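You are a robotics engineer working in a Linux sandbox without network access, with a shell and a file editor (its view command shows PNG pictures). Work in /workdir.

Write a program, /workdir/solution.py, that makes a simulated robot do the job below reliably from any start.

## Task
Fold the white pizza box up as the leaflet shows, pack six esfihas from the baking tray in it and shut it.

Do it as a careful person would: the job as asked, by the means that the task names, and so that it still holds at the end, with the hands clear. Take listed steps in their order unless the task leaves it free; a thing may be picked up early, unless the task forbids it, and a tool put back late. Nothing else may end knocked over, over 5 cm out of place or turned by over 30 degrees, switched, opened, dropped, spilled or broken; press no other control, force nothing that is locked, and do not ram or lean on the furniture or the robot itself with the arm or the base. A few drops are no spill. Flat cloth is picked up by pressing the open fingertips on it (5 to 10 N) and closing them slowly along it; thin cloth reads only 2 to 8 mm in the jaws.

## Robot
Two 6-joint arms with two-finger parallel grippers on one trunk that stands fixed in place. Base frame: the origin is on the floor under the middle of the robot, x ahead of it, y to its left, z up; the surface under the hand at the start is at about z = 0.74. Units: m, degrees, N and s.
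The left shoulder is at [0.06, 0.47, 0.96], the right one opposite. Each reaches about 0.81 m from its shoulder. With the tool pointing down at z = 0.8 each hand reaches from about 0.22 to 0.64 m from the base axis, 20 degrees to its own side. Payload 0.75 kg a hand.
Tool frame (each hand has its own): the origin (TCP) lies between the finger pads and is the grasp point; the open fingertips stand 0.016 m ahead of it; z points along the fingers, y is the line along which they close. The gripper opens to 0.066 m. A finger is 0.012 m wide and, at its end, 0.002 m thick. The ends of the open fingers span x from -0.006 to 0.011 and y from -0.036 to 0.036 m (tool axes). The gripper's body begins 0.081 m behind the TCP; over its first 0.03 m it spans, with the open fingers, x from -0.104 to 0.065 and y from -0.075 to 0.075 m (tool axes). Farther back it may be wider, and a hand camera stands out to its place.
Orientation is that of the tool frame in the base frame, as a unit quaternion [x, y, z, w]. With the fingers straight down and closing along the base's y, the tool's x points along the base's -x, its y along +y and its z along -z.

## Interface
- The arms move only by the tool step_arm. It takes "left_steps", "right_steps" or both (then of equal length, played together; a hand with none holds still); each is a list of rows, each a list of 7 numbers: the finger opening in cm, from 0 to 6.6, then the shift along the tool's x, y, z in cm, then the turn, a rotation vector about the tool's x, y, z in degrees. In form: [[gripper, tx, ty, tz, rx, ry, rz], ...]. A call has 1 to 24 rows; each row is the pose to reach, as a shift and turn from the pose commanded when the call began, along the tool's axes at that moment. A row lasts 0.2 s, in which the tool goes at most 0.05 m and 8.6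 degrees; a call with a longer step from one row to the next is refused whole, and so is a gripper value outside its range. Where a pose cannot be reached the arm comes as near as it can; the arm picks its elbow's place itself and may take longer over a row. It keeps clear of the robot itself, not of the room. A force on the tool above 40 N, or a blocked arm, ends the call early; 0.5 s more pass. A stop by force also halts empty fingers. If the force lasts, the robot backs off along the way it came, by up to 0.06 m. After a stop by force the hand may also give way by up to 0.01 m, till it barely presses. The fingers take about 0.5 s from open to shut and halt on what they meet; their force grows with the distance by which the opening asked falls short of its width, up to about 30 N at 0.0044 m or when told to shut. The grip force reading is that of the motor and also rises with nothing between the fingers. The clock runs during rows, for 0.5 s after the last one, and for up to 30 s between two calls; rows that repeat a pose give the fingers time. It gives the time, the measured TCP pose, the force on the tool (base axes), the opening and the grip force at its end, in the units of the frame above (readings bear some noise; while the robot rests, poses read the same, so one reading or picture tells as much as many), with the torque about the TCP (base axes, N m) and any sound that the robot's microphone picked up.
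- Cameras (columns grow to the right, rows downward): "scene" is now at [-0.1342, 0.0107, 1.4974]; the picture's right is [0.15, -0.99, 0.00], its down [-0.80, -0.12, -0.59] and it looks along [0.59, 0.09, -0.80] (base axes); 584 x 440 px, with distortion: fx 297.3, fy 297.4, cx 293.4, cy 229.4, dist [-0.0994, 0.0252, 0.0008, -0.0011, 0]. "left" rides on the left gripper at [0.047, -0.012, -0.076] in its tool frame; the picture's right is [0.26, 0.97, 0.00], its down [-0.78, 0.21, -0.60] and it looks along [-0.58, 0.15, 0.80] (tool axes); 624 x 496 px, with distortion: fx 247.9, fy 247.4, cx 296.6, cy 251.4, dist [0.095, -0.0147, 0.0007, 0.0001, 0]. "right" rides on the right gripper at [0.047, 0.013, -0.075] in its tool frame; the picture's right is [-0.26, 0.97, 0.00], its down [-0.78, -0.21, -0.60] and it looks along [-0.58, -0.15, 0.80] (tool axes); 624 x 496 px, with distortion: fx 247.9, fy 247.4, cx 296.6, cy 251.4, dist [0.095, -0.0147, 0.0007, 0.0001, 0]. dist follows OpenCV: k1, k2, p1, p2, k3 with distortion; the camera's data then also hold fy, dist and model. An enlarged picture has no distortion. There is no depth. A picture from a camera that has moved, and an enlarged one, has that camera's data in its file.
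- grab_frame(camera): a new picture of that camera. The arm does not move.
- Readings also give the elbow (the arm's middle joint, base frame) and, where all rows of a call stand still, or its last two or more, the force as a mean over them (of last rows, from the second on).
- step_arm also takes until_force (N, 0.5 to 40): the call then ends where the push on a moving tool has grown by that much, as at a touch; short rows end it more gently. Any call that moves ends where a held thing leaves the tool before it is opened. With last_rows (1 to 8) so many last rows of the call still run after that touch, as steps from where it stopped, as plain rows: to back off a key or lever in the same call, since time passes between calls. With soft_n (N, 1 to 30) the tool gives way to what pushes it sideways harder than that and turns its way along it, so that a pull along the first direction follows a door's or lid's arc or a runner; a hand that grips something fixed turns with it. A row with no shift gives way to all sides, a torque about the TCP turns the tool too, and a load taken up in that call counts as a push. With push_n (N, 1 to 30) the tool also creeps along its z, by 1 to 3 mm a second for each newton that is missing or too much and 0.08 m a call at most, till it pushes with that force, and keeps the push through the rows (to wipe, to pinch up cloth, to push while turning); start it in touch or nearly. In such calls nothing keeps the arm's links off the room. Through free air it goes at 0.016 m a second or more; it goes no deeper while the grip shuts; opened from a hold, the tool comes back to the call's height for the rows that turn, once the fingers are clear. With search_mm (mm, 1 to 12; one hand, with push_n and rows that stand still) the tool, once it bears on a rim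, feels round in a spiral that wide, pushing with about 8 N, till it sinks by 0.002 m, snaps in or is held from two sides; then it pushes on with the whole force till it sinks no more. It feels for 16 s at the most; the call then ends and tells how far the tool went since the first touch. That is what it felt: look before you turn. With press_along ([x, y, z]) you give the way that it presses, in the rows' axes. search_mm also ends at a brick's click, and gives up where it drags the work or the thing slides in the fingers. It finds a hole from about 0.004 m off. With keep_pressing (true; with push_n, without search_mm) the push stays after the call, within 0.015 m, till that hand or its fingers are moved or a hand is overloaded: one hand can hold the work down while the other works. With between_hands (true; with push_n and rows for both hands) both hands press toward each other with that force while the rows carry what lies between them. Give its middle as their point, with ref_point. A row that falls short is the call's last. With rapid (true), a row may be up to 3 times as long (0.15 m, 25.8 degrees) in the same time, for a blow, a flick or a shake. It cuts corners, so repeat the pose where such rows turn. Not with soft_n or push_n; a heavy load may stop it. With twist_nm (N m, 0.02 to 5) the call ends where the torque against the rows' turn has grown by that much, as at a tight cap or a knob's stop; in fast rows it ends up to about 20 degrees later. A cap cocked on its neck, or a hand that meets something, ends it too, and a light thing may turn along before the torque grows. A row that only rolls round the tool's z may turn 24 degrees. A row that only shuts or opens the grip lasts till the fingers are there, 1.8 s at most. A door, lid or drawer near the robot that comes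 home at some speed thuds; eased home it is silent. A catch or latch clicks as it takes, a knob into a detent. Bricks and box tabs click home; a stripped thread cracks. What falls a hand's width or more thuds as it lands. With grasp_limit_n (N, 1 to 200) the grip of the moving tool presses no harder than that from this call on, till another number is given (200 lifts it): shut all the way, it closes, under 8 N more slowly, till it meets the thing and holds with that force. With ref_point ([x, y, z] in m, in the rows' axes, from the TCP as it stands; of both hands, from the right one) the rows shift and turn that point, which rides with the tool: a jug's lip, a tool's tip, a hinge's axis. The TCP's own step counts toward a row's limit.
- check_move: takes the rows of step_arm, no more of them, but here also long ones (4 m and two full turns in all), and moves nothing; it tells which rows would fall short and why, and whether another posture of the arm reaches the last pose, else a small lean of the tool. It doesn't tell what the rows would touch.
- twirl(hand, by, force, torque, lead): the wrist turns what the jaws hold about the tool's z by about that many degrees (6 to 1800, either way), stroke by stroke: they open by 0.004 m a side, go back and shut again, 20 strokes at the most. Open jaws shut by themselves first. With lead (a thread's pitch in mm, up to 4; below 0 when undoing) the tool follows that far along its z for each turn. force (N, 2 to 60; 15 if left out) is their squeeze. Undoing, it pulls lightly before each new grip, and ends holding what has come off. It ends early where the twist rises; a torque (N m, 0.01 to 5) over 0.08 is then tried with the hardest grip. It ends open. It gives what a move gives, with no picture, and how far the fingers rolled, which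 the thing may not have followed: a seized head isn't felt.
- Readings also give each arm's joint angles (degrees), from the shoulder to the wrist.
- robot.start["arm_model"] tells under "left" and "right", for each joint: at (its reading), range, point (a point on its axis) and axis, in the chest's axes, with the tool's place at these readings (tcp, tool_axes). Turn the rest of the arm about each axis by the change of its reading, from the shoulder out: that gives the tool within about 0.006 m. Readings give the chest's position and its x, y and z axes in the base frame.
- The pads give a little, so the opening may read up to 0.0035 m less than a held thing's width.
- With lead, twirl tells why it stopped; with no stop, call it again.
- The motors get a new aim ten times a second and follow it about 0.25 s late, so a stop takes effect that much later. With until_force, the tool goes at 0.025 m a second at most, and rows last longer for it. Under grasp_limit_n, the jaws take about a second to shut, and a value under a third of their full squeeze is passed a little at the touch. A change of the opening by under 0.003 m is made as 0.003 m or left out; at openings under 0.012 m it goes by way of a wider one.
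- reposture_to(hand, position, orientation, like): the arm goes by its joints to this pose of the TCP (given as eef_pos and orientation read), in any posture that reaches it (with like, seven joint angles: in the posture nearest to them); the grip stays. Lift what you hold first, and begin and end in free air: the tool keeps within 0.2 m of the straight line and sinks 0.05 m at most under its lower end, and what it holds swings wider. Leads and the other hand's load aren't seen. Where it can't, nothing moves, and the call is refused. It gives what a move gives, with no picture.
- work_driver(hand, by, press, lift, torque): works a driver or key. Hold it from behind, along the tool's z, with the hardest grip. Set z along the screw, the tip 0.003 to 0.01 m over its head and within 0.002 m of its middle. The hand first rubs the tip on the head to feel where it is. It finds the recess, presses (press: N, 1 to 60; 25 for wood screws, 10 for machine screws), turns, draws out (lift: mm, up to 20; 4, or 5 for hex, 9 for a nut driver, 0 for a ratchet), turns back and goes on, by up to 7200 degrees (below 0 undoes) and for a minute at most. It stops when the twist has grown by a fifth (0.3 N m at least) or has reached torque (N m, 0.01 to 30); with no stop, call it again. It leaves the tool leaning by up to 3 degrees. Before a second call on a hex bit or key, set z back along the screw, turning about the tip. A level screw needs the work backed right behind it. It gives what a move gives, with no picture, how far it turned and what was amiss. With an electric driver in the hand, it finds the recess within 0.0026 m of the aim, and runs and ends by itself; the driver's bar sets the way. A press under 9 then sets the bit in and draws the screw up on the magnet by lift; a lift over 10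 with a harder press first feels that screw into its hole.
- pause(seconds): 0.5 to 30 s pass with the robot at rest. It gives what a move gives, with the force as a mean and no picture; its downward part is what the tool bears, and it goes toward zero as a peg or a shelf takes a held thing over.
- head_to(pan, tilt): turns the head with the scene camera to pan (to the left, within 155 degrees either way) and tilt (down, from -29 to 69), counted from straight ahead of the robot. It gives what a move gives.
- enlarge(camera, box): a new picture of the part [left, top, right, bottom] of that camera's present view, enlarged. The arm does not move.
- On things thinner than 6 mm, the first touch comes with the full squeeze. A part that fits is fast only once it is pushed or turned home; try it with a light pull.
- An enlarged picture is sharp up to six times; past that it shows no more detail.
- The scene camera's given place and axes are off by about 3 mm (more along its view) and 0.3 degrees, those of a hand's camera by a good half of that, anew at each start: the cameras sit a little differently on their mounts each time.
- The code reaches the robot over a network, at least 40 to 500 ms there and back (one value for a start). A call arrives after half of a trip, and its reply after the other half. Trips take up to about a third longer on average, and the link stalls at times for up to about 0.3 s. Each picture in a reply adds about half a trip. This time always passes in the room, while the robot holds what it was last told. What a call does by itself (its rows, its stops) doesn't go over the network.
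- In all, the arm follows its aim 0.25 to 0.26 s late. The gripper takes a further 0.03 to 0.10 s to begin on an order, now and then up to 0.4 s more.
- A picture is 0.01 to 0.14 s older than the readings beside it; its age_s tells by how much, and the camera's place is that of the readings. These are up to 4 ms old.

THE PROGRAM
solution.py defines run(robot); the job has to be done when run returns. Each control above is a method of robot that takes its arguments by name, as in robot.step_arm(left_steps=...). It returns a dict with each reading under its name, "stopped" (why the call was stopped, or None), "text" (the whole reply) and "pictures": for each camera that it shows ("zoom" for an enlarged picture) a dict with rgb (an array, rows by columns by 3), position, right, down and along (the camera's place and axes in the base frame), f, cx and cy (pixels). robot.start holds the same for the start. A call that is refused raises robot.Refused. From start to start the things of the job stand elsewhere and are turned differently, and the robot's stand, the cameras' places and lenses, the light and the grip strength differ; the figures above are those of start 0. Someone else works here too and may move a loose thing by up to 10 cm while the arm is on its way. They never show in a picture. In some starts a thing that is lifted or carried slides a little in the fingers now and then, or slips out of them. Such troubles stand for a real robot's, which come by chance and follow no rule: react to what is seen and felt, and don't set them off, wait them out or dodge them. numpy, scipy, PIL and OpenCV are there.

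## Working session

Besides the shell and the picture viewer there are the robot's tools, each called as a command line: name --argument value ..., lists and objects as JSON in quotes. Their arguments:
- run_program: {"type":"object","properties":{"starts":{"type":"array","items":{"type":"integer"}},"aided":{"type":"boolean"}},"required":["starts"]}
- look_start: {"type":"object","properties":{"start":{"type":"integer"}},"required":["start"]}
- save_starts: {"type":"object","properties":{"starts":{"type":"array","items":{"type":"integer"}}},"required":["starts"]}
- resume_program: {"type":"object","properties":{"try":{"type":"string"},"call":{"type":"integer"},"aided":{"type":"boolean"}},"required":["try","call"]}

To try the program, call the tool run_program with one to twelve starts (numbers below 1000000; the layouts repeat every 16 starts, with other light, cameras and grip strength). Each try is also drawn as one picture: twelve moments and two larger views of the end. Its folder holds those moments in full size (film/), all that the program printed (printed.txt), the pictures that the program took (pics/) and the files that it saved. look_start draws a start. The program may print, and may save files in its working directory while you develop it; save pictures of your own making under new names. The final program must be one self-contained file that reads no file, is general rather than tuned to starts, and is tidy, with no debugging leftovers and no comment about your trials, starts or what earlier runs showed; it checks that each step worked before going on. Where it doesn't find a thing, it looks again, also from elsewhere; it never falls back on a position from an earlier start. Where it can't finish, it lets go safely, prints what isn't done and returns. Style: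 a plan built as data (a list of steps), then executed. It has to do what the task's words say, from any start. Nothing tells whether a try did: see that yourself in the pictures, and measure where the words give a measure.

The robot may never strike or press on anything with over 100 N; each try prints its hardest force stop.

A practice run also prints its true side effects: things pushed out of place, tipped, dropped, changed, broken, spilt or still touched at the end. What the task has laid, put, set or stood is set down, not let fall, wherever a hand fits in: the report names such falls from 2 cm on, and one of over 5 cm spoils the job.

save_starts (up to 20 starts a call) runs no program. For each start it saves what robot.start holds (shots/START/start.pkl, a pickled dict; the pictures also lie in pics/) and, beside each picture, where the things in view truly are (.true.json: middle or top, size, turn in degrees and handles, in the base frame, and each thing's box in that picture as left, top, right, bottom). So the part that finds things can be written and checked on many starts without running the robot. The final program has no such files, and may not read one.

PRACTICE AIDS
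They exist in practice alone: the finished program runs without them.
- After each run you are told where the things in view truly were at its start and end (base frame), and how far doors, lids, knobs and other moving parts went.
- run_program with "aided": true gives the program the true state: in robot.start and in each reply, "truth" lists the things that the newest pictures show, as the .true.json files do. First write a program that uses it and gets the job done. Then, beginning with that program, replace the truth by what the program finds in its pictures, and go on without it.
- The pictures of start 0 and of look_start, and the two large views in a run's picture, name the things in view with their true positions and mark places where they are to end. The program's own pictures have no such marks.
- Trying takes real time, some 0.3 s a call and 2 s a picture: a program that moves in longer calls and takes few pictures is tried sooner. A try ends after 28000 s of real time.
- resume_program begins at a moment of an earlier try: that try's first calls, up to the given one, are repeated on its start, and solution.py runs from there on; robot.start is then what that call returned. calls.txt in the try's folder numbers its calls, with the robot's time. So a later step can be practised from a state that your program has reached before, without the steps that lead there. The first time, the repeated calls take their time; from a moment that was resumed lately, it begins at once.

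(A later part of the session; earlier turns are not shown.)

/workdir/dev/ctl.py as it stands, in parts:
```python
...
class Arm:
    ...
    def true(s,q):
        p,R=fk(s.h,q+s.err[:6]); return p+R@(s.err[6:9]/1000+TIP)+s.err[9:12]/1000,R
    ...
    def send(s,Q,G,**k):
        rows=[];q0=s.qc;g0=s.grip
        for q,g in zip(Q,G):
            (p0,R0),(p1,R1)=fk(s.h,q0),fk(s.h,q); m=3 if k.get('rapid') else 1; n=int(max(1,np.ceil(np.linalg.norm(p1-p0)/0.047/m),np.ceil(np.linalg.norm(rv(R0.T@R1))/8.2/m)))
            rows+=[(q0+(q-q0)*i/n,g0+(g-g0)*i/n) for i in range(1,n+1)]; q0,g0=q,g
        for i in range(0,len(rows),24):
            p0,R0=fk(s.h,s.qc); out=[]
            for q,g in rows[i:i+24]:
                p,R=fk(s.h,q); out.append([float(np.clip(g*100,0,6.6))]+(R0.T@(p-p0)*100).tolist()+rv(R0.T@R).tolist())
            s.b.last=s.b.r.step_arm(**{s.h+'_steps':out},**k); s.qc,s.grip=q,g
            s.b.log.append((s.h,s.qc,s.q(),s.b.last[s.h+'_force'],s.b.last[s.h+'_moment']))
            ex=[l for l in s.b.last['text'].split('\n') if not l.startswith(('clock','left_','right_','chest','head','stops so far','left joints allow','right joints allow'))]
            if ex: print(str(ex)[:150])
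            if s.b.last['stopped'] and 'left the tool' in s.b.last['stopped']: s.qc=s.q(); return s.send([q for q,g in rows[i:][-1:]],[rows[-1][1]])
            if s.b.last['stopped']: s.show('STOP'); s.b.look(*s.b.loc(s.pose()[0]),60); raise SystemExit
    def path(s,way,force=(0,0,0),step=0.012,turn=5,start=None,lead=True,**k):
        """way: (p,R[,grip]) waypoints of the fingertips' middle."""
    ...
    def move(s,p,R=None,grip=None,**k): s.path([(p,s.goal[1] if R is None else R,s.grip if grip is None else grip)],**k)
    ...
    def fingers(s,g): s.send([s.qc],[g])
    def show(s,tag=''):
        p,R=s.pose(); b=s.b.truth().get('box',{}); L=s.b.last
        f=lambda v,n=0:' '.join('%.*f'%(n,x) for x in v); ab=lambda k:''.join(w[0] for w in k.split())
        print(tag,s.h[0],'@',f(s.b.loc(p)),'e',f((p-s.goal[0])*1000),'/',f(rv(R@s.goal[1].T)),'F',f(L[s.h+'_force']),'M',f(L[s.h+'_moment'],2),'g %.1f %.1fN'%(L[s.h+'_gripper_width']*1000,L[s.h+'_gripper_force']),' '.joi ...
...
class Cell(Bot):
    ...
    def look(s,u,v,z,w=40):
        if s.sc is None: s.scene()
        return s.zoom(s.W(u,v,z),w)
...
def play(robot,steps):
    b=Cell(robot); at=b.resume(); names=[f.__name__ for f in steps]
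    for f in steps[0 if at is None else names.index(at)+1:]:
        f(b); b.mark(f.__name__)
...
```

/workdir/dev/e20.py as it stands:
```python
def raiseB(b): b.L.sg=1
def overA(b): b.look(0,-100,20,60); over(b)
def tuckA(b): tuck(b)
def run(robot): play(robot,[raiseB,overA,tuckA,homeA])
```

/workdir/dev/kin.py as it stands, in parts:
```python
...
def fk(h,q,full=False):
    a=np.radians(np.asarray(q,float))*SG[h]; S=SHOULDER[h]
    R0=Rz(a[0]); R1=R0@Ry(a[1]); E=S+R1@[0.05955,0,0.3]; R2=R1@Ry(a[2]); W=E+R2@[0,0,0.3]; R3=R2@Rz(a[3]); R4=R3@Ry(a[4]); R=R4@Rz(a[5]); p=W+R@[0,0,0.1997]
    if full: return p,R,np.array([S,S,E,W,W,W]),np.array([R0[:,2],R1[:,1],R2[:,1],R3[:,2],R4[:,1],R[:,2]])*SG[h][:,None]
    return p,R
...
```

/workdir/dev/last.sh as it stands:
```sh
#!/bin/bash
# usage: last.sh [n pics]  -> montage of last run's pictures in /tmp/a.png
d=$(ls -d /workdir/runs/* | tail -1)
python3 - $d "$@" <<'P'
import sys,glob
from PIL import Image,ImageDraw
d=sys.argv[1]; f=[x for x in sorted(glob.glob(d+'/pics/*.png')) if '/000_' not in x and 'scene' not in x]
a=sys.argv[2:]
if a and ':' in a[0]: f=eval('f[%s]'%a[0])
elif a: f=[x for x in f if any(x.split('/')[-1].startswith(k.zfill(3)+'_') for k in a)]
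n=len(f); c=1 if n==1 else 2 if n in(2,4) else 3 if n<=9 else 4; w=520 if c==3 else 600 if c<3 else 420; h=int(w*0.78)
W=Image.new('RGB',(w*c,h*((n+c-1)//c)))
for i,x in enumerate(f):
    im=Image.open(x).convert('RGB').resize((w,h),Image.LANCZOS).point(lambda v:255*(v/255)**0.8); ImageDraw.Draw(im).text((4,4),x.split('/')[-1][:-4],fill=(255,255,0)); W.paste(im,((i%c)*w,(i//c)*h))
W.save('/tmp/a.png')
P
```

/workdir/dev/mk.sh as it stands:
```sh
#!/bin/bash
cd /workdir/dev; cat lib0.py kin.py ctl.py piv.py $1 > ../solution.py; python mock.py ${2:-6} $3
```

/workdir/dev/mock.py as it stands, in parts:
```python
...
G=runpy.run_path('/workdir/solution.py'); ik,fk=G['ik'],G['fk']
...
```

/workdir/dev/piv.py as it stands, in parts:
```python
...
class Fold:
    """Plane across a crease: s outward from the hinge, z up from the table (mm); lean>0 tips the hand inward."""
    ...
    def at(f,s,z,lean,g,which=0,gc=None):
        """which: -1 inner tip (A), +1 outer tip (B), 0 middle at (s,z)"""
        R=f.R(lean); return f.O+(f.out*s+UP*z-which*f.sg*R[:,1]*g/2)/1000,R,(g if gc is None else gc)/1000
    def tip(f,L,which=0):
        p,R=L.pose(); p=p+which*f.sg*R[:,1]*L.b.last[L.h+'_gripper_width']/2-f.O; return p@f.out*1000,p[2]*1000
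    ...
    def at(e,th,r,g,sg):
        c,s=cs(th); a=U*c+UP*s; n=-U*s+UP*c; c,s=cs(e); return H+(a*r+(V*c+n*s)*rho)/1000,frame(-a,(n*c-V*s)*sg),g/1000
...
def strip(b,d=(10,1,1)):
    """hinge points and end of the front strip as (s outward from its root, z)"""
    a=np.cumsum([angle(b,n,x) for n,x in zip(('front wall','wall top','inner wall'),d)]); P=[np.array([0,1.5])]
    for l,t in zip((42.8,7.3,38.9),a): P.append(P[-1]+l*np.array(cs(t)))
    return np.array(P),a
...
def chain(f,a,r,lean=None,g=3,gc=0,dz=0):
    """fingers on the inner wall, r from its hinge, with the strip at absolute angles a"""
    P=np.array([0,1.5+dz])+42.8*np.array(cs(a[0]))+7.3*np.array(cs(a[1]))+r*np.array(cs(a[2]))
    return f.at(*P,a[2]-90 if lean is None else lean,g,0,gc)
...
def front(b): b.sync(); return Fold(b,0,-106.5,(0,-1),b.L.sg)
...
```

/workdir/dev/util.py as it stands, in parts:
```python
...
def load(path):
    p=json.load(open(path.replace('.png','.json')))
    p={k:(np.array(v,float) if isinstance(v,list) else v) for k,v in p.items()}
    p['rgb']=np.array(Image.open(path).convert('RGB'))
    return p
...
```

resume_program --try "043_start6" --call 289 --aided true

```text
start 6: the program ran to its end; ended at 572 s after 25 calls; force stops 0; side effects: none; picture: runs/049_start6/film.png
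truly, at the start (base frame, m): white pizza box middle [0.413, 0.142, 0.741], turned 1.0 degrees; esfiha middle [0.474, -0.345, 0.753], turned 1.0 degrees; white pizza box inside top [0.412, 0.144, 0.743], turned 1.0 degrees; esfiha middle [0.397, -0.318, 0.753], turned 51.0 degrees; esfiha middle [0.502, -0.268, 0.753], turned -99.0 degrees; esfiha middle [0.452, -0.163, 0.753], turned -149.0 degrees; esfiha middle [0.424, -0.24, 0.753], turned -49.0 degrees; esfiha middle [0.529, -0.19, 0.753], turned 161.0 degrees; white pizza box front wall middle [0.415, 0.014, 0.741], turned to -0.0 degrees (shut 90.0, open 0.0); white pizza box left front ear middle [0.292, 0.01, 0.741], turned to 0.0 degrees (shut 90.0, open 0.0); white pizza box wall top middle [0.416, -0.011, 0.741], turned to 0.0 degrees (shut 90.0, open 0.0); white pizza box inner wall middle [0.416, -0.035, 0.741], turned to 0.0 degrees (shut 90.0, open 0.0); white pizza box left side middle [0.289, 0.14, 0.741], turned to 0.0 degrees (shut 90.0, open 0.0); white pizza box right front ear middle [0.538, 0.014, 0.741], turned to 0.0 degrees (shut 90.0, open 0.0); white pizza box right side middle [0.536, 0.145, 0.741], turned to 0.0 degrees (shut 90.0, open 0.0); baking tray middle [0.463, -0.254, 0.744], turned 161.0 degrees
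truly, at the end (base frame, m): white pizza box middle [0.319, 0.357, 0.741], turned -9.0 degrees; esfiha middle [0.474, -0.345, 0.753], turned 1.0 degrees; white pizza box inside top [0.32, 0.359, 0.743], turned -9.0 degrees; esfiha middle [0.397, -0.318, 0.753], turned 51.0 degrees; esfiha middle [0.502, -0.268, 0.753], turned -99.0 degrees; esfiha middle [0.452, -0.163, 0.753], turned -149.0 degrees; esfiha middle [0.424, -0.24, 0.753], turned -49.0 degrees; esfiha middle [0.529, -0.19, 0.753], turned 161.0 degrees; white pizza box inner wall middle [0.301, 0.241, 0.793], turned to 74.3 degrees (shut 90.0, open 0.0); white pizza box wall top middle [0.298, 0.224, 0.778], turned to 21.4 degrees (shut 90.0, open 0.0); white pizza box front wall middle [0.3, 0.238, 0.758], turned to 50.8 degrees (shut 90.0, open 0.0); white pizza box left front ear middle [0.227, 0.264, 0.765], turned to 82.6 degrees (shut 90.0, open 0.0); white pizza box right front ear middle [0.379, 0.239, 0.766], turned to 81.7 degrees (shut 90.0, open 0.0); white pizza box left side middle [0.217, 0.374, 0.763], turned to 84.5 degrees (shut 90.0, open 0.0); white pizza box right side middle [0.422, 0.341, 0.763], turned to 83.3 degrees (shut 90.0, open 0.0); white pizza box left back ear middle [0.258, 0.478, 0.765], turned to 75.1 degrees (shut 90.0, open 0.0)
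truly, parts that move: white pizza box front wall turns from 90 (shut) to 0 (open) degrees: -0 at the start, -0 to 90.6 on the way, 50.8 at the end; white pizza box left front ear turns from 90 (shut) to 0 (open) degrees: 0 at the start, 0 to 89.9 on the way, 82.6 at the end; white pizza box wall top turns from 90 (shut) to 0 (open) degrees: 0 at the start, 0 to 44.5 on the way, 21.4 at the end; white pizza box inner wall turns from 90 (shut) to 0 (open) degrees: 0 at the start, 0 to 127.2 on the way, 74.3 at the end; white pizza box left side turns from 90 (shut) to 0 (open) degrees: 0 at the start, 0 to 87.1 on the way, 84.5 at the end; white pizza box right front ear turns from 90 (shut) to 0 (open) degrees: 0 at the start, 0 to 89.9 on the way, 81.7 at the end; white pizza box right side turns from 90 (shut) to 0 (open) degrees: 0 at the start, 0 to 87.1 on the way, 83.3 at the end; white pizza box right back ear turns from 90 (shut) to 0 (open) degrees: 75.4 at the start, 75.3 to 75.4 on the way, 75.3 at the end
0  
over2 l @ -2 -97 53 e -2 0 -3 / 1 0 -0 F -4 0 7 M 0.11 0.13 0.02 g 2.0 21.7N iw=74 wt=21 fw=66 rfe=82 lfe=83 rs=77 ls=78 rbe=75 box 320 361 742 -10.0  
-9.03634532330932 53.96380325097516
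upright l @ 1 -83 54 e 1 -3 1 / -1 -0 0 F -3 2 11 M -0.20 0.02 0.01 g 25.7 0.1N iw=83 wt=20 fw=70 rfe=88 lfe=85 rs=78 ls=78 rbe=75 box 320 361 742 -10.0  
(np.float64(-10.701563289319298), np.float64(53.24386591420238))
closed l @ 0 -88 52 e 1 4 -1 / 0 -0 0 F -2 6 18 M 0.12 0.13 -0.12 g 1.3 0.0N iw=87 wt=18 fw=75 rfe=86 lfe=86 rs=80 ls=80 rbe=75 box 320 361 742 -10.0  
swapped l @ 1 -108 60 e 1 3 -2 / 0 -0 0 F -1 1 -1 M 0.00 -0.13 0.07 g 43.6 0.1N iw=91 wt=18 fw=74 rfe=86 lfe=86 rs=82 ls=82 rbe=75 box 319 360 742 -10.0  
(np.float64(-17.837168052898452), np.float64(50.24394730638737))
behind l @ -1 -113 42 e -1 -1 -3 / -0 0 0 F -3 5 6 M 0.07 0.08 -0.02 g 44.2 0.2N wt=18 iw=92 fw=72 rfe=86 lfe=86 rs=82 ls=82 rbe=75 box 317 361 742 -10.0  
MARK overA clock 552.1
half l @ -1 -93 31 e -1 2 -1 / 0 0 0 F 5 -3 1 M 0.13 0.05 -0.01 g 29.4 0.3N iw=112 wt=19 fw=89 rfe=90 lfe=90 rs=84 ls=84 rbe=75 box 317 360 742 -10.0  
['stopped in row 4 (left hand): the held thing left the tool; the commanded pose is now the measured one']
low l @ 2 -100 29 e 1 -3 2 / -0 -0 0 F -4 3 1 M 0.09 0.05 0.02 g 23.8 3.9N wt=17 iw=123 fw=90 rfe=90 lfe=90 rs=86 ls=86 rbe=75 box 318 356 742 -9.0  
riding l @ 4 -103 29 e 4 -3 4 / -1 -1 0 F -3 4 2 M 0.19 0.04 -0.06 g 19.5 10.6N wt=19 iw=127 fw=90 rfe=90 lfe=90 rs=86 ls=86 rbe=75 box 320 355 742 -9.0  
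shut l @ 4 -104 29 e 4 -2 4 / -0 -1 0 F -4 5 4 M 0.10 -0.03 -0.13 g 17.2 17.8N wt=23 iw=127 fw=90 rfe=90 lfe=90 rs=86 ls=86 rbe=75 box 320 354 742 -9.0  
MARK tuckA clock 561.9
pressed l @ 4 -105 28 e 4 -3 7 / -1 -1 0 F -1 2 19 M 0.17 0.06 -0.13 g 15.8 14.8N wt=30 iw=126 fw=90 rfe=90 lfe=90 rs=86 ls=86 rbe=75 box 320 354 741 -9.0  
pressed l @ 4 -107 25 e 4 -5 7 / -1 -1 -0 F -0 -0 23 M 0.10 0.23 -0.02 g 11.6 20.5N wt=44 iw=124 fw=91 rfe=90 lfe=90 rs=87 ls=87 rbe=75 box 320 354 741 -9.0  
["left hand out of reach, approached as far as the arm can: row 1 (row 1: the arm can't take that pose from this posture; short by 0.0 m and 3.0 degre
open l @ 5 -108 24 e 4 -6 6 / -1 -1 -0 F 2 -3 0 M 0.14 0.06 0.04 g 15.8 3.7N wt=37 iw=124 fw=90 rfe=90 lfe=90 rs=87 ls=87 rbe=75 box 320 351 741 -9.0  
off l @ -2 -102 102 e -2 1 4 / -3 -3 0 F 0 -1 -4 M -0.02 -0.05 0.04 g 39.9 0.1N iw=74 wt=21 fw=51 lfe=83 rfe=82 ls=84 rs=83 lbe=75 box 319 357 741 -9.0  
MARK homeA clock 571.4
```

```bash
cd /workdir/dev; head -3 ../runs/049_start6/printed.txt | cut -c1-220; python - <<'E'
import json,glob
f=sorted(glob.glob('/workdir/runs/049_start6/pics/*.true.json'))
print(len(f))
if f:
    for t in json.load(open(f[-1])):
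        if 'wall' in t['name']: print(t)
E
ls ../runs/049_start6 ../runs/049_start6/pics | tail -30
```

```text
over l @ -4 -126 52 e -3 3 -4 / 1 -0 -1 F 0 -1 6 M 0.13 0.19 -0.12 g 2.0 21.3N iw=64 wt=23 fw=37 rfe=75 lfe=76 rs=77 ls=78 rbe=75 box 319 362 742 -10.0  
over2 l @ -2 -97 53 e -2 0 -3 / 1 0 -0 F -4 0 7 M 0.11 0.13 0.02 g 2.0 21.7N iw=74 wt=21 fw=66 rfe=82 lfe=83 rs=77 ls=78 rbe=75 box 320 361 742 -10.0  
-9.03634532330932 53.96380325097516
0
../runs/049_start6:
calls.txt
film
film.png
pics
printed.txt
solution.py

../runs/049_start6/pics:
346_scene.json
346_scene.png
347_zoom.json
347_zoom.png
353_zoom.json
353_zoom.png
358_zoom.json
358_zoom.png
365_zoom.json
365_zoom.png
371_zoom.json
371_zoom.png
```

```bash
cd /workdir/dev; cat >> piv.py <<'E'
def over(b,r=20,top=162,mid=138):
    L=b.L; f=front(b); P,a=strip(b,(48,8,8)); L.path([chain(f,a,r,g=14,gc=14)]); L.path([chain(f,a,r)])
    L.path([chain(f,(62,70,80),r),chain(f,(74,88,100),r),chain(f,(76,104,120),r),chain(f,(76,118,mid),r)],turn=8,force=(0,0,-4)); L.show('over'); l=top-90
    L.path([chain(f,(58,95,mid-10),r),chain(f,(45,84,mid-5),r),chain(f,(42,82,top),r)],force=(0,0,-6),step=0.006); L.show('over2')
    L.path([chain(f,(72,105,top),r)],force=(0,0,-3),step=0.006); L.show('over3')
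    x,z=f.tip(L,1); print(x,z); F=(0,0,-7); x1=-14; z1=51
    L.path([f.at(x,z-1,l,8,1),f.at(x-2,z-2,l-8,18,1),f.at((x+x1)/2,z1,l-22,28,1),f.at(x1,z1,30,28,1),f.at(x1,z1,-6,28,1)],force=F,step=0.004,turn=7); L.show('upright'); print(f.tip(L,1)); b.look(0,-100,20,60)
    L.path([f.at(x1,z1,-6,2,1)],force=F,step=0.002); L.path([f.at(x1-2,z1,28,2,-1)],force=F); L.show('closed'); L.path([f.at(x1-2,z1,28,g,-1) for g in range(8,50,6)],force=F); L.show('swapped'); print(f.tip(L,-1))
    L.path([f.at(x1-2,z1,-20,44,-1)],force=F); L.show('behind'); b.look(0,-100,20,60); L.x1=x1-2
def tuck(b):
    L=b.L; f=Fold(b,0,-106.5,(0,-1),L.sg); F=(0,0,-6)
    L.path([f.at(L.x1,49,-20,34,-1),f.at(-22,41,-12,30,-1),f.at(-26,31,0,29,-1)],force=F,step=0.004); L.show('half')
    L.path([f.at(-25,22,0,28,-1)],force=(0,0,-3),step=0.002); L.show('low')
    L.path([f.at(-17,14,0,19,-1)],step=0.002); L.show('riding')
    L.path([f.at(-9,14,0,10,-1,0)],step=0.002); L.show('shut'); b.look(0,-100,20,60)
def homeA(b):
    L=b.L; f=Fold(b,0,-106.5,(0,-1),L.sg)
    L.path([f.at(-9,10,0,10,-1,0)],force=(0,0,-8),step=0.002); L.show('pressed')
    L.path([f.at(-9,7,0,10,-1,0)],force=(0,0,-15),step=0.002); L.show('pressed')
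    L.fingers(0.016); L.show('open'); L.fingers(0.04); L.move(L.goal[0]+[0,0,0.08]); L.show('off'); b.look(0,-100,20,60)
E
./mk.sh e20.py 2>&1 | tail -1
```

```text
(no output)
```

resume_program --try "043_start6" --call 289 --aided true

```text
start 6: the program ran to its end; ended at 558 s after 16 calls; force stops 1, the hardest at 43 N; side effects: esfiha box inner is still touched; picture: runs/050_start6/film.png
truly, at the start (base frame, m): white pizza box middle [0.413, 0.142, 0.741], turned 1.0 degrees; esfiha middle [0.474, -0.345, 0.753], turned 1.0 degrees; white pizza box inside top [0.412, 0.144, 0.743], turned 1.0 degrees; esfiha middle [0.397, -0.318, 0.753], turned 51.0 degrees; esfiha middle [0.502, -0.268, 0.753], turned -99.0 degrees; esfiha middle [0.452, -0.163, 0.753], turned -149.0 degrees; esfiha middle [0.424, -0.24, 0.753], turned -49.0 degrees; esfiha middle [0.529, -0.19, 0.753], turned 161.0 degrees; white pizza box front wall middle [0.415, 0.014, 0.741], turned to -0.0 degrees (shut 90.0, open 0.0); white pizza box left front ear middle [0.292, 0.01, 0.741], turned to 0.0 degrees (shut 90.0, open 0.0); white pizza box wall top middle [0.416, -0.011, 0.741], turned to 0.0 degrees (shut 90.0, open 0.0); white pizza box inner wall middle [0.416, -0.035, 0.741], turned to 0.0 degrees (shut 90.0, open 0.0); white pizza box left side middle [0.289, 0.14, 0.741], turned to 0.0 degrees (shut 90.0, open 0.0); white pizza box right front ear middle [0.538, 0.014, 0.741], turned to 0.0 degrees (shut 90.0, open 0.0); white pizza box right side middle [0.536, 0.145, 0.741], turned to 0.0 degrees (shut 90.0, open 0.0); baking tray middle [0.463, -0.254, 0.744], turned 161.0 degrees
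truly, at the end (base frame, m): white pizza box middle [0.317, 0.362, 0.741], turned -10.0 degrees; esfiha middle [0.474, -0.345, 0.753], turned 1.0 degrees; white pizza box inside top [0.318, 0.363, 0.743], turned -10.0 degrees; esfiha middle [0.397, -0.318, 0.753], turned 51.0 degrees; esfiha middle [0.502, -0.268, 0.753], turned -99.0 degrees; esfiha middle [0.452, -0.163, 0.753], turned -149.0 degrees; esfiha middle [0.424, -0.24, 0.753], turned -49.0 degrees; esfiha middle [0.529, -0.19, 0.753], turned 161.0 degrees; white pizza box inner wall middle [0.299, 0.264, 0.784], turned to 27.5 degrees (shut 90.0, open 0.0); white pizza box wall top middle [0.295, 0.241, 0.782], turned to 86.9 degrees (shut 90.0, open 0.0); white pizza box front wall middle [0.296, 0.247, 0.761], turned to 63.1 degrees (shut 90.0, open 0.0); white pizza box right front ear middle [0.372, 0.248, 0.763], turned to 93.5 degrees (shut 90.0, open 0.0); white pizza box left front ear middle [0.226, 0.275, 0.763], turned to 93.4 degrees (shut 90.0, open 0.0); white pizza box right side middle [0.417, 0.343, 0.763], turned to 90.0 degrees (shut 90.0, open 0.0); white pizza box left side middle [0.218, 0.38, 0.763], turned to 90.0 degrees (shut 90.0, open 0.0); white pizza box right back ear middle [0.414, 0.455, 0.763], turned to 75.3 degrees (shut 90.0, open 0.0)
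truly, parts that move: white pizza box front wall turns from 90 (shut) to 0 (open) degrees: -0 at the start, -0 to 74 on the way, 63.1 at the end; white pizza box left front ear turns from 90 (shut) to 0 (open) degrees: 0 at the start, 0 to 94.3 on the way, 93.4 at the end; white pizza box wall top turns from 90 (shut) to 0 (open) degrees: 0 at the start, 0 to 91.8 on the way, 86.9 at the end; white pizza box inner wall turns from 90 (shut) to 0 (open) degrees: 0 at the start, 0 to 28 on the way, 27.5 at the end; white pizza box left side turns from 90 (shut) to 0 (open) degrees: 0 at the start, 0 to 90 on the way, 90 at the end; white pizza box right front ear turns from 90 (shut) to 0 (open) degrees: 0 at the start, 0 to 94.7 on the way, 93.5 at the end; white pizza box right side turns from 90 (shut) to 0 (open) degrees: 0 at the start, 0 to 90 on the way, 90 at the end; white pizza box right back ear turns from 90 (shut) to 0 (open) degrees: 75.4 at the start, 75.3 to 75.4 on the way, 75.3 at the end
over l @ -3 -97 61 e -3 2 -2 / 1 0 -1 F -0 1 6 M 0.13 0.12 -0.09 g 2.0 21.2N iw=23 wt=48 fw=66 rfe=82 lfe=83 rs=77 ls=78 rbe=75 box 318 365 742 -10.0  
over2 l @ 0 -116 42 e 1 4 -1 / 1 -0 0 F -6 6 26 M 2.83 0.07 0.04 g 3.0 20.9N iw=23 wt=91 fw=41 rfe=85 lfe=84 rs=84 ls=84 rbe=75 box 320 355 741 -10.0  
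over3 l @ -2 -98 51 e -2 1 -4 / 1 0 -0 F 3 -2 -7 M 0.15 -0.07 0.11 g 2.0 21.4N iw=16 wt=76 fw=68 rfe=86 lfe=86 rs=83 ls=84 rbe=75 box 318 355 742 -10.0  
-7.981893549296574 52.42099944035794
upright l @ 1 -80 52 e 1 -1 -0 / -0 -0 0 F -1 2 9 M -0.12 0.04 0.00 g 27.7 0.1N iw=16 wt=82 fw=73 rfe=94 lfe=93 rs=84 ls=84 rbe=75 box 318 356 741 -10.0  
(np.float64(-12.826699052122477), np.float64(50.62180221736068))
closed l @ -2 -87 48 e -2 4 -4 / 1 0 0 F 1 1 7 M 0.07 0.03 -0.03 g 1.7 0.1N iw=20 wt=91 fw=67 rfe=88 lfe=88 rs=90 ls=90 rbe=75 box 315 350 742 -10.0  
swapped l @ -1 -105 58 e -0 5 -4 / 0 0 -0 F -0 3 -3 M 0.06 -0.02 -0.06 g 44.2 0.0N iw=18 wt=91 fw=69 rfe=88 lfe=88 rs=90 ls=90 rbe=75 box 316 348 742 -10.0  
(np.float64(-20.791372714070203), np.float64(47.42689976010384))
behind l @ -2 -122 45 e -4 -10 2 / -2 -0 -1 F -6 -1 13 M -0.18 0.18 0.04 g 44.2 0.0N iw=17 wt=92 fw=55 rfe=86 lfe=86 rs=87 ls=87 rbe=75 box 314 348 742 -11.0  
MARK overA clock 553.8
['stopped in row 9 (left hand): the force on the tool passed its limit at 43 N (the readings are from after the stop); the commanded pose is now the m
STOP l @ -0 -104 46 e -2 -9 15 / -0 -1 -1 F -3 0 4 M 0.03 0.08 -0.01 g 28.7 0.1N iw=28 wt=86 fw=63 rfe=94 lfe=94 rs=90 ls=90 rbe=75 box 317 362 741 -10.0
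```

```bash
cd /workdir; head -4 $(ls -d runs/* | tail -1)/printed.txt | cut -c1-200
```

```text
over l @ -3 -97 61 e -3 2 -2 / 1 0 -1 F -0 1 6 M 0.13 0.12 -0.09 g 2.0 21.2N iw=23 wt=48 fw=66 rfe=82 lfe=83 rs=77 ls=78 rbe=75 box 318 365 742 -10.0  
over2 l @ 0 -116 42 e 1 4 -1 / 1 -0 0 F -6 6 26 M 2.83 0.07 0.04 g 3.0 20.9N iw=23 wt=91 fw=41 rfe=85 lfe=84 rs=84 ls=84 rbe=75 box 320 355 741 -10.0  
over3 l @ -2 -98 51 e -2 1 -4 / 1 0 -0 F 3 -2 -7 M 0.15 -0.07 0.11 g 2.0 21.4N iw=16 wt=76 fw=68 rfe=86 lfe=86 rs=83 ls=84 rbe=75 box 318 355 742 -10.0  
-7.981893549296574 52.42099944035794
```

```bash
cd /workdir/dev; cat >> piv.py <<'E'
def tuck(b):
    L=b.L; f=front(b); F=(0,0,-6); x=f.tip(L,-1)[0]
    L.path([f.at(x,46,-20,14-x,-1),f.at(-21,38,-12,28,-1),f.at(-25,28,0,28,-1)],force=F,step=0.004); L.show('half'); f=front(b)
    L.path([f.at(-26,16,0,29,-1),f.at(-26,4.5,0,29,-1)],force=(0,0,-4),step=0.004); L.show('low')
    L.path([f.at(-26,4.5,12,36,-1)],force=(0,0,-1)); L.show('leant')
    L.path([f.at(-17,6.4,12,26,-1)],step=0.002); L.show('riding')
    L.path([f.at(-8,8.3,12,17,-1,8)],step=0.002); L.show('shut'); b.look(0,-100,20,60)
def homeA(b):
    L=b.L
    for g in(14,17,20,24): L.fingers(g/1000); L.show('open')
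    L.fingers(0.04); L.move(L.goal[0]+[0,0,0.08]); L.show('off'); b.look(0,-100,20,60)
E
cat > e20.py <<'E'
def overA(b): b.L.sg=1
def tuckA(b): b.look(0,-100,20,60); tuck(b)
def run(robot): play(robot,[overA,tuckA,homeA])
E
./mk.sh e20.py 2>&1 | tail -1
```

```text
(no output)
```

resume_program --try "045_start6" --call 300 --aided true

```text
start 6: the program ran to its end; ended at 568 s after 15 calls; force stops 0; side effects: none; picture: runs/051_start6/film.png
truly, at the start (base frame, m): white pizza box middle [0.413, 0.142, 0.741], turned 1.0 degrees; esfiha middle [0.474, -0.345, 0.753], turned 1.0 degrees; white pizza box inside top [0.412, 0.144, 0.743], turned 1.0 degrees; esfiha middle [0.397, -0.318, 0.753], turned 51.0 degrees; esfiha middle [0.502, -0.268, 0.753], turned -99.0 degrees; esfiha middle [0.452, -0.163, 0.753], turned -149.0 degrees; esfiha middle [0.424, -0.24, 0.753], turned -49.0 degrees; esfiha middle [0.529, -0.19, 0.753], turned 161.0 degrees; white pizza box front wall middle [0.415, 0.014, 0.741], turned to -0.0 degrees (shut 90.0, open 0.0); white pizza box left front ear middle [0.292, 0.01, 0.741], turned to 0.0 degrees (shut 90.0, open 0.0); white pizza box wall top middle [0.416, -0.011, 0.741], turned to 0.0 degrees (shut 90.0, open 0.0); white pizza box inner wall middle [0.416, -0.035, 0.741], turned to 0.0 degrees (shut 90.0, open 0.0); white pizza box left side middle [0.289, 0.14, 0.741], turned to 0.0 degrees (shut 90.0, open 0.0); white pizza box right front ear middle [0.538, 0.014, 0.741], turned to 0.0 degrees (shut 90.0, open 0.0); white pizza box right side middle [0.536, 0.145, 0.741], turned to 0.0 degrees (shut 90.0, open 0.0); baking tray middle [0.463, -0.254, 0.744], turned 161.0 degrees
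truly, at the end (base frame, m): white pizza box middle [0.314, 0.367, 0.742], turned -11.0 degrees; esfiha middle [0.474, -0.345, 0.753], turned 1.0 degrees; white pizza box inside top [0.314, 0.369, 0.743], turned -11.0 degrees; esfiha middle [0.397, -0.318, 0.753], turned 51.0 degrees; esfiha middle [0.502, -0.268, 0.753], turned -99.0 degrees; esfiha middle [0.452, -0.163, 0.753], turned -149.0 degrees; esfiha middle [0.424, -0.24, 0.753], turned -49.0 degrees; esfiha middle [0.529, -0.19, 0.753], turned 161.0 degrees; white pizza box inner wall middle [0.292, 0.254, 0.79], turned to 54.4 degrees (shut 90.0, open 0.0); white pizza box wall top middle [0.288, 0.235, 0.777], turned to 49.8 degrees (shut 90.0, open 0.0); white pizza box front wall middle [0.291, 0.248, 0.758], turned to 48.2 degrees (shut 90.0, open 0.0); white pizza box left front ear middle [0.218, 0.277, 0.766], turned to 81.9 degrees (shut 90.0, open 0.0); white pizza box right side middle [0.416, 0.347, 0.763], turned to 83.2 degrees (shut 90.0, open 0.0); white pizza box left side middle [0.212, 0.387, 0.763], turned to 84.4 degrees (shut 90.0, open 0.0); white pizza box right back ear middle [0.414, 0.459, 0.766], turned to 75.2 degrees (shut 90.0, open 0.0); white pizza box left back ear middle [0.257, 0.49, 0.765], turned to 75.0 degrees (shut 90.0, open 0.0)
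truly, parts that move: white pizza box front wall turns from 90 (shut) to 0 (open) degrees: -0 at the start, -0 to 90.5 on the way, 48.2 at the end; white pizza box left front ear turns from 90 (shut) to 0 (open) degrees: 0 at the start, 0 to 81.9 on the way, 81.9 at the end; white pizza box wall top turns from 90 (shut) to 0 (open) degrees: 0 at the start, 0 to 95.5 on the way, 49.8 at the end; white pizza box inner wall turns from 90 (shut) to 0 (open) degrees: 0 at the start, 0 to 99.5 on the way, 54.4 at the end; white pizza box left side turns from 90 (shut) to 0 (open) degrees: 0 at the start, 0 to 89.8 on the way, 84.4 at the end; white pizza box right front ear turns from 90 (shut) to 0 (open) degrees: 0 at the start, 0 to 0 on the way, 0 at the end; white pizza box right side turns from 90 (shut) to 0 (open) degrees: 0 at the start, 0 to 89.8 on the way, 83.2 at the end; white pizza box right back ear turns from 90 (shut) to 0 (open) degrees: 75.3 at the start, 75.2 to 75.3 on the way, 75.2 at the end
half l @ -1 -95 29 e -1 0 1 / -0 -0 -0 F 1 -3 3 M 0.16 0.04 -0.01 g 24.1 4.4N wt=88 iw=54 fw=88 rs=89 ls=89 rbe=75 lbe=75 box 312 357 742 -11.0  
low l @ 0 -94 4 e 0 1 -0 / -0 -0 0 F 1 -1 6 M 0.02 0.08 -0.01 g 29.0 3.6N iw=56 fw=88 wt=96 rs=90 ls=90 rbe=75 lbe=75 box 312 358 741 -11.0  
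leant l @ -1 -97 8 e -1 1 -0 / 0 -0 -0 F 3 -2 -1 M 0.16 0.04 -0.08 g 37.6 5.1N iw=51 fw=90 wt=86 rs=89 ls=89 rbe=75 lbe=75 box 311 352 742 -11.0  
riding l @ 0 -102 9 e 0 -0 0 / 0 -0 0 F -1 2 -2 M 0.01 0.01 -0.03 g 34.3 17.3N iw=76 fw=86 wt=69 rs=88 ls=88 rbe=75 lbe=75 box 310 352 742 -11.0  
shut l @ 0 -107 10 e 0 -0 0 / -0 0 0 F -1 3 2 M 0.12 0.16 -0.02 g 31.0 19.1N iw=94 fw=87 wt=54 rs=88 ls=88 rbe=75 lbe=75 box 310 348 743 -11.0 1 
MARK tuckA clock 560.1
open l @ 1 -107 10 e 1 -0 -0 / -0 -0 0 F -1 2 3 M 0.14 0.11 -0.06 g 30.4 17.9N iw=97 fw=87 wt=52 rs=88 ls=88 rbe=75 lbe=75 box 311 348 744 -11.0 1 
open l @ 1 -107 10 e 1 -1 -0 / -0 -0 0 F -1 2 2 M 0.11 0.10 -0.10 g 30.4 17.3N iw=98 fw=87 wt=51 rs=88 ls=88 rbe=75 lbe=75 box 311 348 744 -11.0 1 
open l @ 1 -107 10 e 1 -1 -0 / -0 -0 0 F -2 2 4 M 0.10 0.11 -0.04 g 30.4 17.3N iw=99 fw=87 wt=51 rs=88 ls=88 rbe=75 lbe=75 box 311 348 744 -11.0 1 
open l @ 1 -107 10 e 1 -1 -0 / -0 -0 0 F -2 3 3 M 0.10 0.14 -0.06 g 30.0 16.8N iw=100 fw=87 wt=50 rs=88 ls=88 rbe=75 lbe=75 box 311 348 744 -11.0 1 
off l @ -0 -107 89 e -0 -0 -1 / -0 -0 0 F 0 1 -5 M -0.07 -0.07 -0.04 g 39.9 0.1N iw=54 wt=50 fw=48 rs=83 ls=84 rbe=75 lbe=75 box 314 367 742 -11.0  
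MARK homeA clock 567.8
```

```bash
cd /workdir/dev; cat >> piv.py <<'E'
def tuck(b):
    L=b.L; f=front(b); F=(0,0,-6); x=f.tip(L,-1)[0]
    L.path([f.at(x,46,-20,14-x,-1),f.at(-21,38,-12,28,-1),f.at(-25,28,0,28,-1)],force=F,step=0.004); L.show('half'); f=front(b)
    L.path([f.at(-26,16,0,29,-1),f.at(-26,7,0,28,-1),f.at(-24,4,0,25,-1,22)],force=(0,0,-5),step=0.004); L.show('low')
    L.path([f.at(-24,4,8,30.5,-1,27)],force=(0,0,-4),turn=2); L.show('leant')
    L.path([f.at(-17,5,8,23,-1,18)],step=0.002); L.show('riding')
    L.path([f.at(-8,6.2,8,15.3,-1,5)],step=0.002); L.show('shut'); b.look(0,-100,20,60)
def homeA(b):
    L=b.L
    for g in(12,16,20): L.fingers(g/1000); L.show('open')
    L.fingers(0.04); L.move(L.goal[0]+[0,0,0.08]); L.show('off'); b.look(0,-100,20,60)
E
./mk.sh e20.py 2>&1 | tail -1
```

```text
(no output)
```

resume_program --try "045_start6" --call 300 --aided true

```text
start 6: the program ran to its end; ended at 568 s after 14 calls; force stops 0; side effects: none; picture: runs/052_start6/film.png
truly, at the start (base frame, m): white pizza box middle [0.413, 0.142, 0.741], turned 1.0 degrees; esfiha middle [0.474, -0.345, 0.753], turned 1.0 degrees; white pizza box inside top [0.412, 0.144, 0.743], turned 1.0 degrees; esfiha middle [0.397, -0.318, 0.753], turned 51.0 degrees; esfiha middle [0.502, -0.268, 0.753], turned -99.0 degrees; esfiha middle [0.452, -0.163, 0.753], turned -149.0 degrees; esfiha middle [0.424, -0.24, 0.753], turned -49.0 degrees; esfiha middle [0.529, -0.19, 0.753], turned 161.0 degrees; white pizza box front wall middle [0.415, 0.014, 0.741], turned to -0.0 degrees (shut 90.0, open 0.0); white pizza box left front ear middle [0.292, 0.01, 0.741], turned to 0.0 degrees (shut 90.0, open 0.0); white pizza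 box wall top middle [0.416, -0.011, 0.741], turned to 0.0 degrees (shut 90.0, open 0.0); white pizza box inner wall middle [0.416, -0.035, 0.741], turned to 0.0 degrees (shut 90.0, open 0.0); white pizza box left side middle [0.289, 0.14, 0.741], turned to 0.0 degrees (shut 90.0, open 0.0); white pizza box right front ear middle [0.538, 0.014, 0.741], turned to 0.0 degrees (shut 90.0, open 0.0); white pizza box right side middle [0.536, 0.145, 0.741], turned to 0.0 degrees (shut 90.0, open 0.0); baking tray middle [0.463, -0.254, 0.744], turned 161.0 degrees
truly, at the end (base frame, m): white pizza box middle [0.314, 0.366, 0.742], turned -11.0 degrees; esfiha middle [0.474, -0.345, 0.753], turned 1.0 degrees; white pizza box inside top [0.314, 0.368, 0.743], turned -11.0 degrees; esfiha middle [0.397, -0.318, 0.753], turned 51.0 degrees; esfiha middle [0.502, -0.268, 0.753], turned -99.0 degrees; esfiha middle [0.452, -0.163, 0.753], turned -149.0 degrees; esfiha middle [0.424, -0.24, 0.753], turned -49.0 degrees; esfiha middle [0.529, -0.19, 0.753], turned 161.0 degrees; white pizza box inner wall middle [0.292, 0.253, 0.793], turned to 42.6 degrees (shut 90.0, open 0.0); white pizza box wall top middle [0.289, 0.235, 0.778], turned to 53.9 degrees (shut 90.0, open 0.0); white pizza box front wall middle [0.291, 0.248, 0.758], turned to 49.7 degrees (shut 90.0, open 0.0); white pizza box left front ear middle [0.218, 0.276, 0.766], turned to 82.2 degrees (shut 90.0, open 0.0); white pizza box right side middle [0.416, 0.346, 0.763], turned to 83.1 degrees (shut 90.0, open 0.0); white pizza box left side middle [0.212, 0.386, 0.763], turned to 84.3 degrees (shut 90.0, open 0.0); white pizza box right back ear middle [0.414, 0.458, 0.766], turned to 75.2 degrees (shut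 90.0, open 0.0); white pizza box left back ear middle [0.256, 0.489, 0.765], turned to 75.0 degrees (shut 90.0, open 0.0)
truly, parts that move: white pizza box front wall turns from 90 (shut) to 0 (open) degrees: -0 at the start, -0 to 90.5 on the way, 49.7 at the end; white pizza box left front ear turns from 90 (shut) to 0 (open) degrees: 0 at the start, 0 to 82.2 on the way, 82.2 at the end; white pizza box wall top turns from 90 (shut) to 0 (open) degrees: 0 at the start, 0 to 95.7 on the way, 53.9 at the end; white pizza box inner wall turns from 90 (shut) to 0 (open) degrees: 0 at the start, 0 to 84.1 on the way, 42.6 at the end; white pizza box left side turns from 90 (shut) to 0 (open) degrees: 0 at the start, 0 to 89.9 on the way, 84.3 at the end; white pizza box right front ear turns from 90 (shut) to 0 (open) degrees: 0 at the start, 0 to 0 on the way, 0 at the end; white pizza box right side turns from 90 (shut) to 0 (open) degrees: 0 at the start, 0 to 89.9 on the way, 83.1 at the end; white pizza box right back ear turns from 90 (shut) to 0 (open) degrees: 75.3 at the start, 75.2 to 75.3 on the way, 75.2 at the end
half l @ -1 -95 29 e -1 0 1 / -0 -0 -0 F 1 -3 3 M 0.16 0.04 -0.01 g 24.1 4.4N wt=88 iw=54 fw=88 rs=89 ls=89 rbe=75 lbe=75 box 312 357 742 -11.0  
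low l @ 0 -95 5 e 0 0 1 / -0 0 0 F -2 5 12 M 0.20 0.05 -0.07 g 24.1 9.8N iw=63 fw=88 wt=96 rs=90 ls=90 rbe=75 lbe=75 box 312 360 742 -11.0  
leant l @ -2 -94 6 e -1 4 -0 / 1 0 -0 F 3 -1 5 M 1.22 0.27 -0.06 g 35.0 21.2N iw=57 fw=90 wt=80 rs=89 ls=89 rbe=75 lbe=75 box 311 355 741 -11.0  
riding l @ -1 -98 6 e -0 3 -1 / 0 0 -0 F -3 5 6 M 0.72 0.08 -0.11 g 34.3 19.7N iw=63 fw=90 wt=76 rs=88 ls=88 rbe=75 lbe=75 box 311 351 742 -11.0  
shut l @ -1 -104 7 e -1 2 -1 / 0 0 -0 F -2 4 2 M 0.31 0.11 -0.02 g 33.7 18.6N iw=68 fw=89 wt=73 rs=88 ls=88 rbe=75 lbe=75 box 310 346 742 -11.0  
MARK tuckA clock 559.8
open l @ -1 -105 7 e -1 2 -1 / 0 0 0 F -3 4 3 M 0.28 0.03 -0.02 g 33.7 18.4N iw=68 fw=89 wt=72 rs=88 ls=88 rbe=75 lbe=75 box 310 346 742 -11.0  
open l @ -1 -105 7 e -1 1 -0 / 0 0 0 F -2 4 2 M 0.19 0.03 -0.07 g 33.0 16.8N iw=73 fw=89 wt=69 rs=88 ls=88 rbe=75 lbe=75 box 310 346 742 -11.0  
open l @ -0 -106 7 e -0 -0 0 / 0 0 0 F -4 3 3 M 0.09 -0.11 -0.02 g 31.4 17.6N iw=84 fw=88 wt=60 rs=87 ls=87 rbe=75 lbe=75 box 310 346 742 -11.0  
off l @ 0 -104 86 e 0 2 -1 / 0 -0 1 F -0 0 -4 M -0.08 -0.06 -0.03 g 40.3 0.0N iw=43 wt=54 fw=50 rs=83 ls=84 rbe=75 lbe=75 box 314 366 742 -11.0  
MARK homeA clock 567.2
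```

```bash
cd /workdir/dev; ./last.sh; ls ../runs/052_start6/film
```

```text
00_546s.png
01_546s.png
02_546s.png
03_549s.png
04_549s.png
05_549s.png
06_549s.png
07_549s.png
08_549s.png
09_568s.png
10_568s.png
11_568s.png
```

View /tmp/a.png

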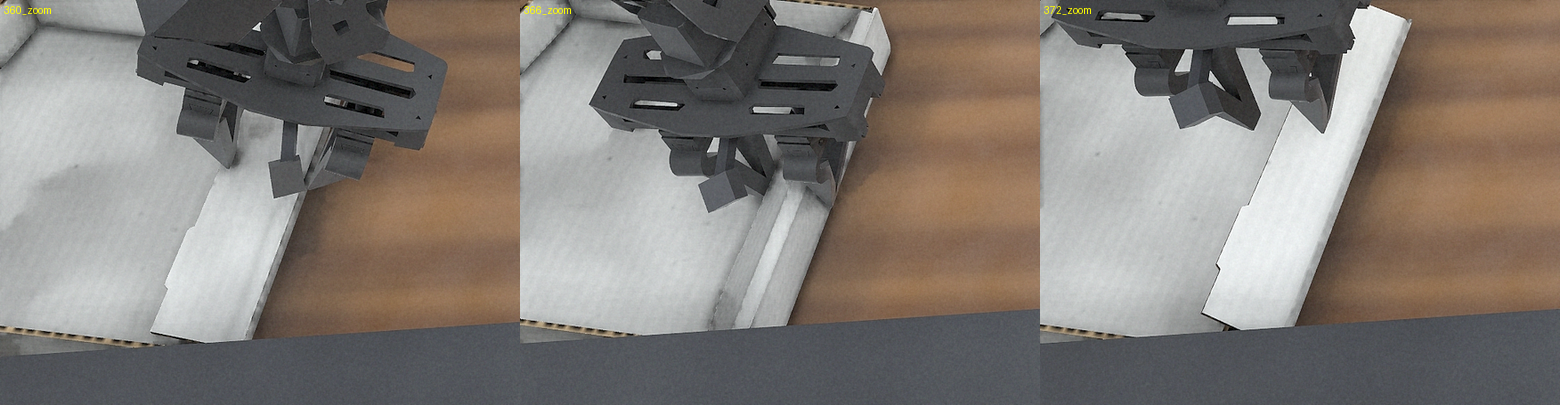

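```bash
cd /workdir/dev; python - <<'E'
s=open('ctl.py').read()
s=s.replace("""        for i in range(0,len(rows),24):
            p0,R0=fk(s.h,s.qc); out=[]""","""        g0=s.grip; at=None; up=0
        for i,(q,g) in enumerate(rows):
            if abs(g-g0)>=0.00305: up=np.sign(g-g0); g0=g; at=i
            rows[i]=(q,g0)
        if at is not None and (G[-1]-g0)*up>0: rows[at:]=[(q,G[-1]) for q,g in rows[at:]]
        for i in range(0,len(rows),24):
            p0,R0=fk(s.h,s.qc); out=[]""")
open('ctl.py','w').write(s)
E
./mk.sh e20.py 2>&1 | tail -1
```

```text
(no output)
```

resume_program --try "045_start6" --call 300 --aided true

```text
start 6: the program ran to its end; ended at 572 s after 15 calls; force stops 0; side effects: none; picture: runs/053_start6/film.png
truly, at the start (base frame, m): white pizza box middle [0.413, 0.142, 0.741], turned 1.0 degrees; esfiha middle [0.474, -0.345, 0.753], turned 1.0 degrees; white pizza box inside top [0.412, 0.144, 0.743], turned 1.0 degrees; esfiha middle [0.397, -0.318, 0.753], turned 51.0 degrees; esfiha middle [0.502, -0.268, 0.753], turned -99.0 degrees; esfiha middle [0.452, -0.163, 0.753], turned -149.0 degrees; esfiha middle [0.424, -0.24, 0.753], turned -49.0 degrees; esfiha middle [0.529, -0.19, 0.753], turned 161.0 degrees; white pizza box front wall middle [0.415, 0.014, 0.741], turned to -0.0 degrees (shut 90.0, open 0.0); white pizza box left front ear middle [0.292, 0.01, 0.741], turned to 0.0 degrees (shut 90.0, open 0.0); white pizza box wall top middle [0.416, -0.011, 0.741], turned to 0.0 degrees (shut 90.0, open 0.0); white pizza box inner wall middle [0.416, -0.035, 0.741], turned to 0.0 degrees (shut 90.0, open 0.0); white pizza box left side middle [0.289, 0.14, 0.741], turned to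 0.0 degrees (shut 90.0, open 0.0); white pizza box right front ear middle [0.538, 0.014, 0.741], turned to 0.0 degrees (shut 90.0, open 0.0); white pizza box right side middle [0.536, 0.145, 0.741], turned to 0.0 degrees (shut 90.0, open 0.0); baking tray middle [0.463, -0.254, 0.744], turned 161.0 degrees
truly, at the end (base frame, m): white pizza box middle [0.317, 0.361, 0.742], turned -11.0 degrees; esfiha middle [0.474, -0.345, 0.753], turned 1.0 degrees; white pizza box inside top [0.318, 0.363, 0.743], turned -11.0 degrees; esfiha middle [0.397, -0.318, 0.753], turned 51.0 degrees; esfiha middle [0.502, -0.268, 0.753], turned -99.0 degrees; esfiha middle [0.452, -0.163, 0.753], turned -149.0 degrees; esfiha middle [0.424, -0.24, 0.753], turned -49.0 degrees; esfiha middle [0.529, -0.19, 0.753], turned 161.0 degrees; white pizza box inner wall middle [0.295, 0.25, 0.788], turned to 60.7 degrees (shut 90.0, open 0.0); white pizza box wall top middle [0.291, 0.23, 0.778], turned to 50.5 degrees (shut 90.0, open 0.0); white pizza box front wall middle [0.293, 0.243, 0.758], turned to 50.0 degrees (shut 90.0, open 0.0); white pizza box left front ear middle [0.221, 0.272, 0.766], turned to 82.4 degrees (shut 90.0, open 0.0); white pizza box right side middle [0.419, 0.34, 0.763], turned to 83.1 degrees (shut 90.0, open 0.0); white pizza box left side middle [0.216, 0.382, 0.763], turned to 84.4 degrees (shut 90.0, open 0.0); white pizza box right back ear middle [0.418, 0.452, 0.766], turned to 75.0 degrees (shut 90.0, open 0.0); white pizza box left back ear middle [0.26, 0.484, 0.765], turned to 74.8 degrees (shut 90.0, open 0.0)
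truly, parts that move: white pizza box front wall turns from 90 (shut) to 0 (open) degrees: -0 at the start, -0 to 90.5 on the way, 50 at the end; white pizza box left front ear turns from 90 (shut) to 0 (open) degrees: 0 at the start, 0 to 82.4 on the way, 82.4 at the end; white pizza box wall top turns from 90 (shut) to 0 (open) degrees: 0 at the start, 0 to 87.2 on the way, 50.5 at the end; white pizza box inner wall turns from 90 (shut) to 0 (open) degrees: 0 at the start, 0 to 110.1 on the way, 60.7 at the end; white pizza box left side turns from 90 (shut) to 0 (open) degrees: 0 at the start, 0 to 89.1 on the way, 84.4 at the end; white pizza box right front ear turns from 90 (shut) to 0 (open) degrees: 0 at the start, 0 to 0 on the way, 0 at the end; white pizza box right side turns from 90 (shut) to 0 (open) degrees: 0 at the start, 0 to 89.1 on the way, 83.1 at the end; white pizza box right back ear turns from 90 (shut) to 0 (open) degrees: 75.3 at the start, 75 to 75.3 on the way, 75 at the end
half l @ -1 -95 30 e -1 0 2 / 0 0 -0 F 0 -2 5 M 0.18 0.06 0.02 g 29.0 5.9N wt=80 iw=54 fw=85 rs=89 ls=89 rbe=75 lbe=75 box 313 356 741 -11.0  
['stopped in row 9 (left hand): the held thing left the tool; the commanded pose is now the measured one']
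low l @ -1 -95 7 e -2 -0 3 / 0 0 -0 F -8 7 17 M 0.41 0.11 0.05 g 19.1 14.4N iw=83 fw=88 wt=82 rs=89 ls=89 rbe=75 lbe=75 box 313 360 741 -11.0  
leant l @ 2 -98 7 e 2 -1 1 / -0 -0 -0 F 4 -3 0 M 0.38 -0.09 0.04 g 27.4 7.7N iw=77 fw=89 wt=78 rs=88 ls=88 rbe=75 lbe=75 box 314 354 743 -11.0 1 
riding l @ 4 -103 9 e 3 -3 3 / -0 -1 0 F -2 4 2 M 0.12 0.00 0.01 g 19.1 4.0N iw=91 fw=90 wt=76 rs=88 ls=88 rbe=75 lbe=75 box 315 352 744 -11.0 1 
shut l @ 4 -109 10 e 4 -4 3 / -1 -1 0 F -2 3 3 M 0.29 0.16 0.01 g 9.2 14.6N fw=90 iw=110 wt=70 rs=88 ls=88 rbe=75 lbe=75 box 316 351 745 -11.0 1 
MARK tuckA clock 562.9
open l @ 5 -110 11 e 4 -4 3 / -1 -1 0 F -2 2 1 M -0.01 -0.05 -0.03 g 12.5 0.1N iw=108 fw=90 wt=70 rs=88 ls=88 rbe=75 lbe=75 box 316 349 743 -11.0 1 
open l @ 4 -110 11 e 3 -5 3 / -0 -1 -0 F -2 2 1 M 0.06 -0.09 -0.07 g 16.2 1.3N iw=102 fw=89 wt=71 rs=88 ls=88 rbe=75 lbe=75 box 315 348 742 -11.0  
open l @ 5 -111 11 e 4 -5 3 / -1 -1 -0 F -2 3 2 M 0.03 -0.04 0.06 g 18.8 2.6N iw=98 fw=89 wt=72 rs=88 ls=88 rbe=75 lbe=75 box 316 346 742 -11.0  
off l @ 2 -108 89 e 1 -2 2 / -1 -1 0 F -0 -1 -4 M -0.03 -0.04 -0.04 g 39.6 0.1N iw=61 wt=50 fw=50 rs=83 ls=84 rbe=75 lbe=75 box 317 361 742 -11.0  
MARK homeA clock 571.1
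```

```bash
cd /workdir/dev; grep " 562.9 " ../runs/053_start6/calls.txt; cat >> piv.py <<'E'
def homeA(b):
    L=b.L; f=front(b); L.fingers(0); L.show('tight'); x,z=f.tip(L,-1); print(x,z)
    L.path([f.at(x,z-2,8,12,-1,0)],force=(0,0,-5)); L.show('down'); x,z=f.tip(L,-1); print(x,z)
    L.path([f.at(x,z-1.5,16,17,-1,0)],force=(0,0,-6),turn=3); L.show('lean')
    L.path([f.at(x+1,z-3,24,22,-1,0)],force=(0,0,-6),turn=3); L.show('lean'); b.look(0,-100,20,60)
    for g in(26,32): L.fingers(g/1000); L.show('open')
    L.fingers(0.04); L.move(L.goal[0]+[0,0,0.08]); L.show('off'); b.look(0,-100,20,60)
E
cat > e20.py <<'E'
def tuckA(b): b.L.sg=1
def run(robot): play(robot,[tuckA,homeA])
E
./mk.sh e20.py 2>&1 | tail -1
```

```text
308 562.9 s step_arm
```

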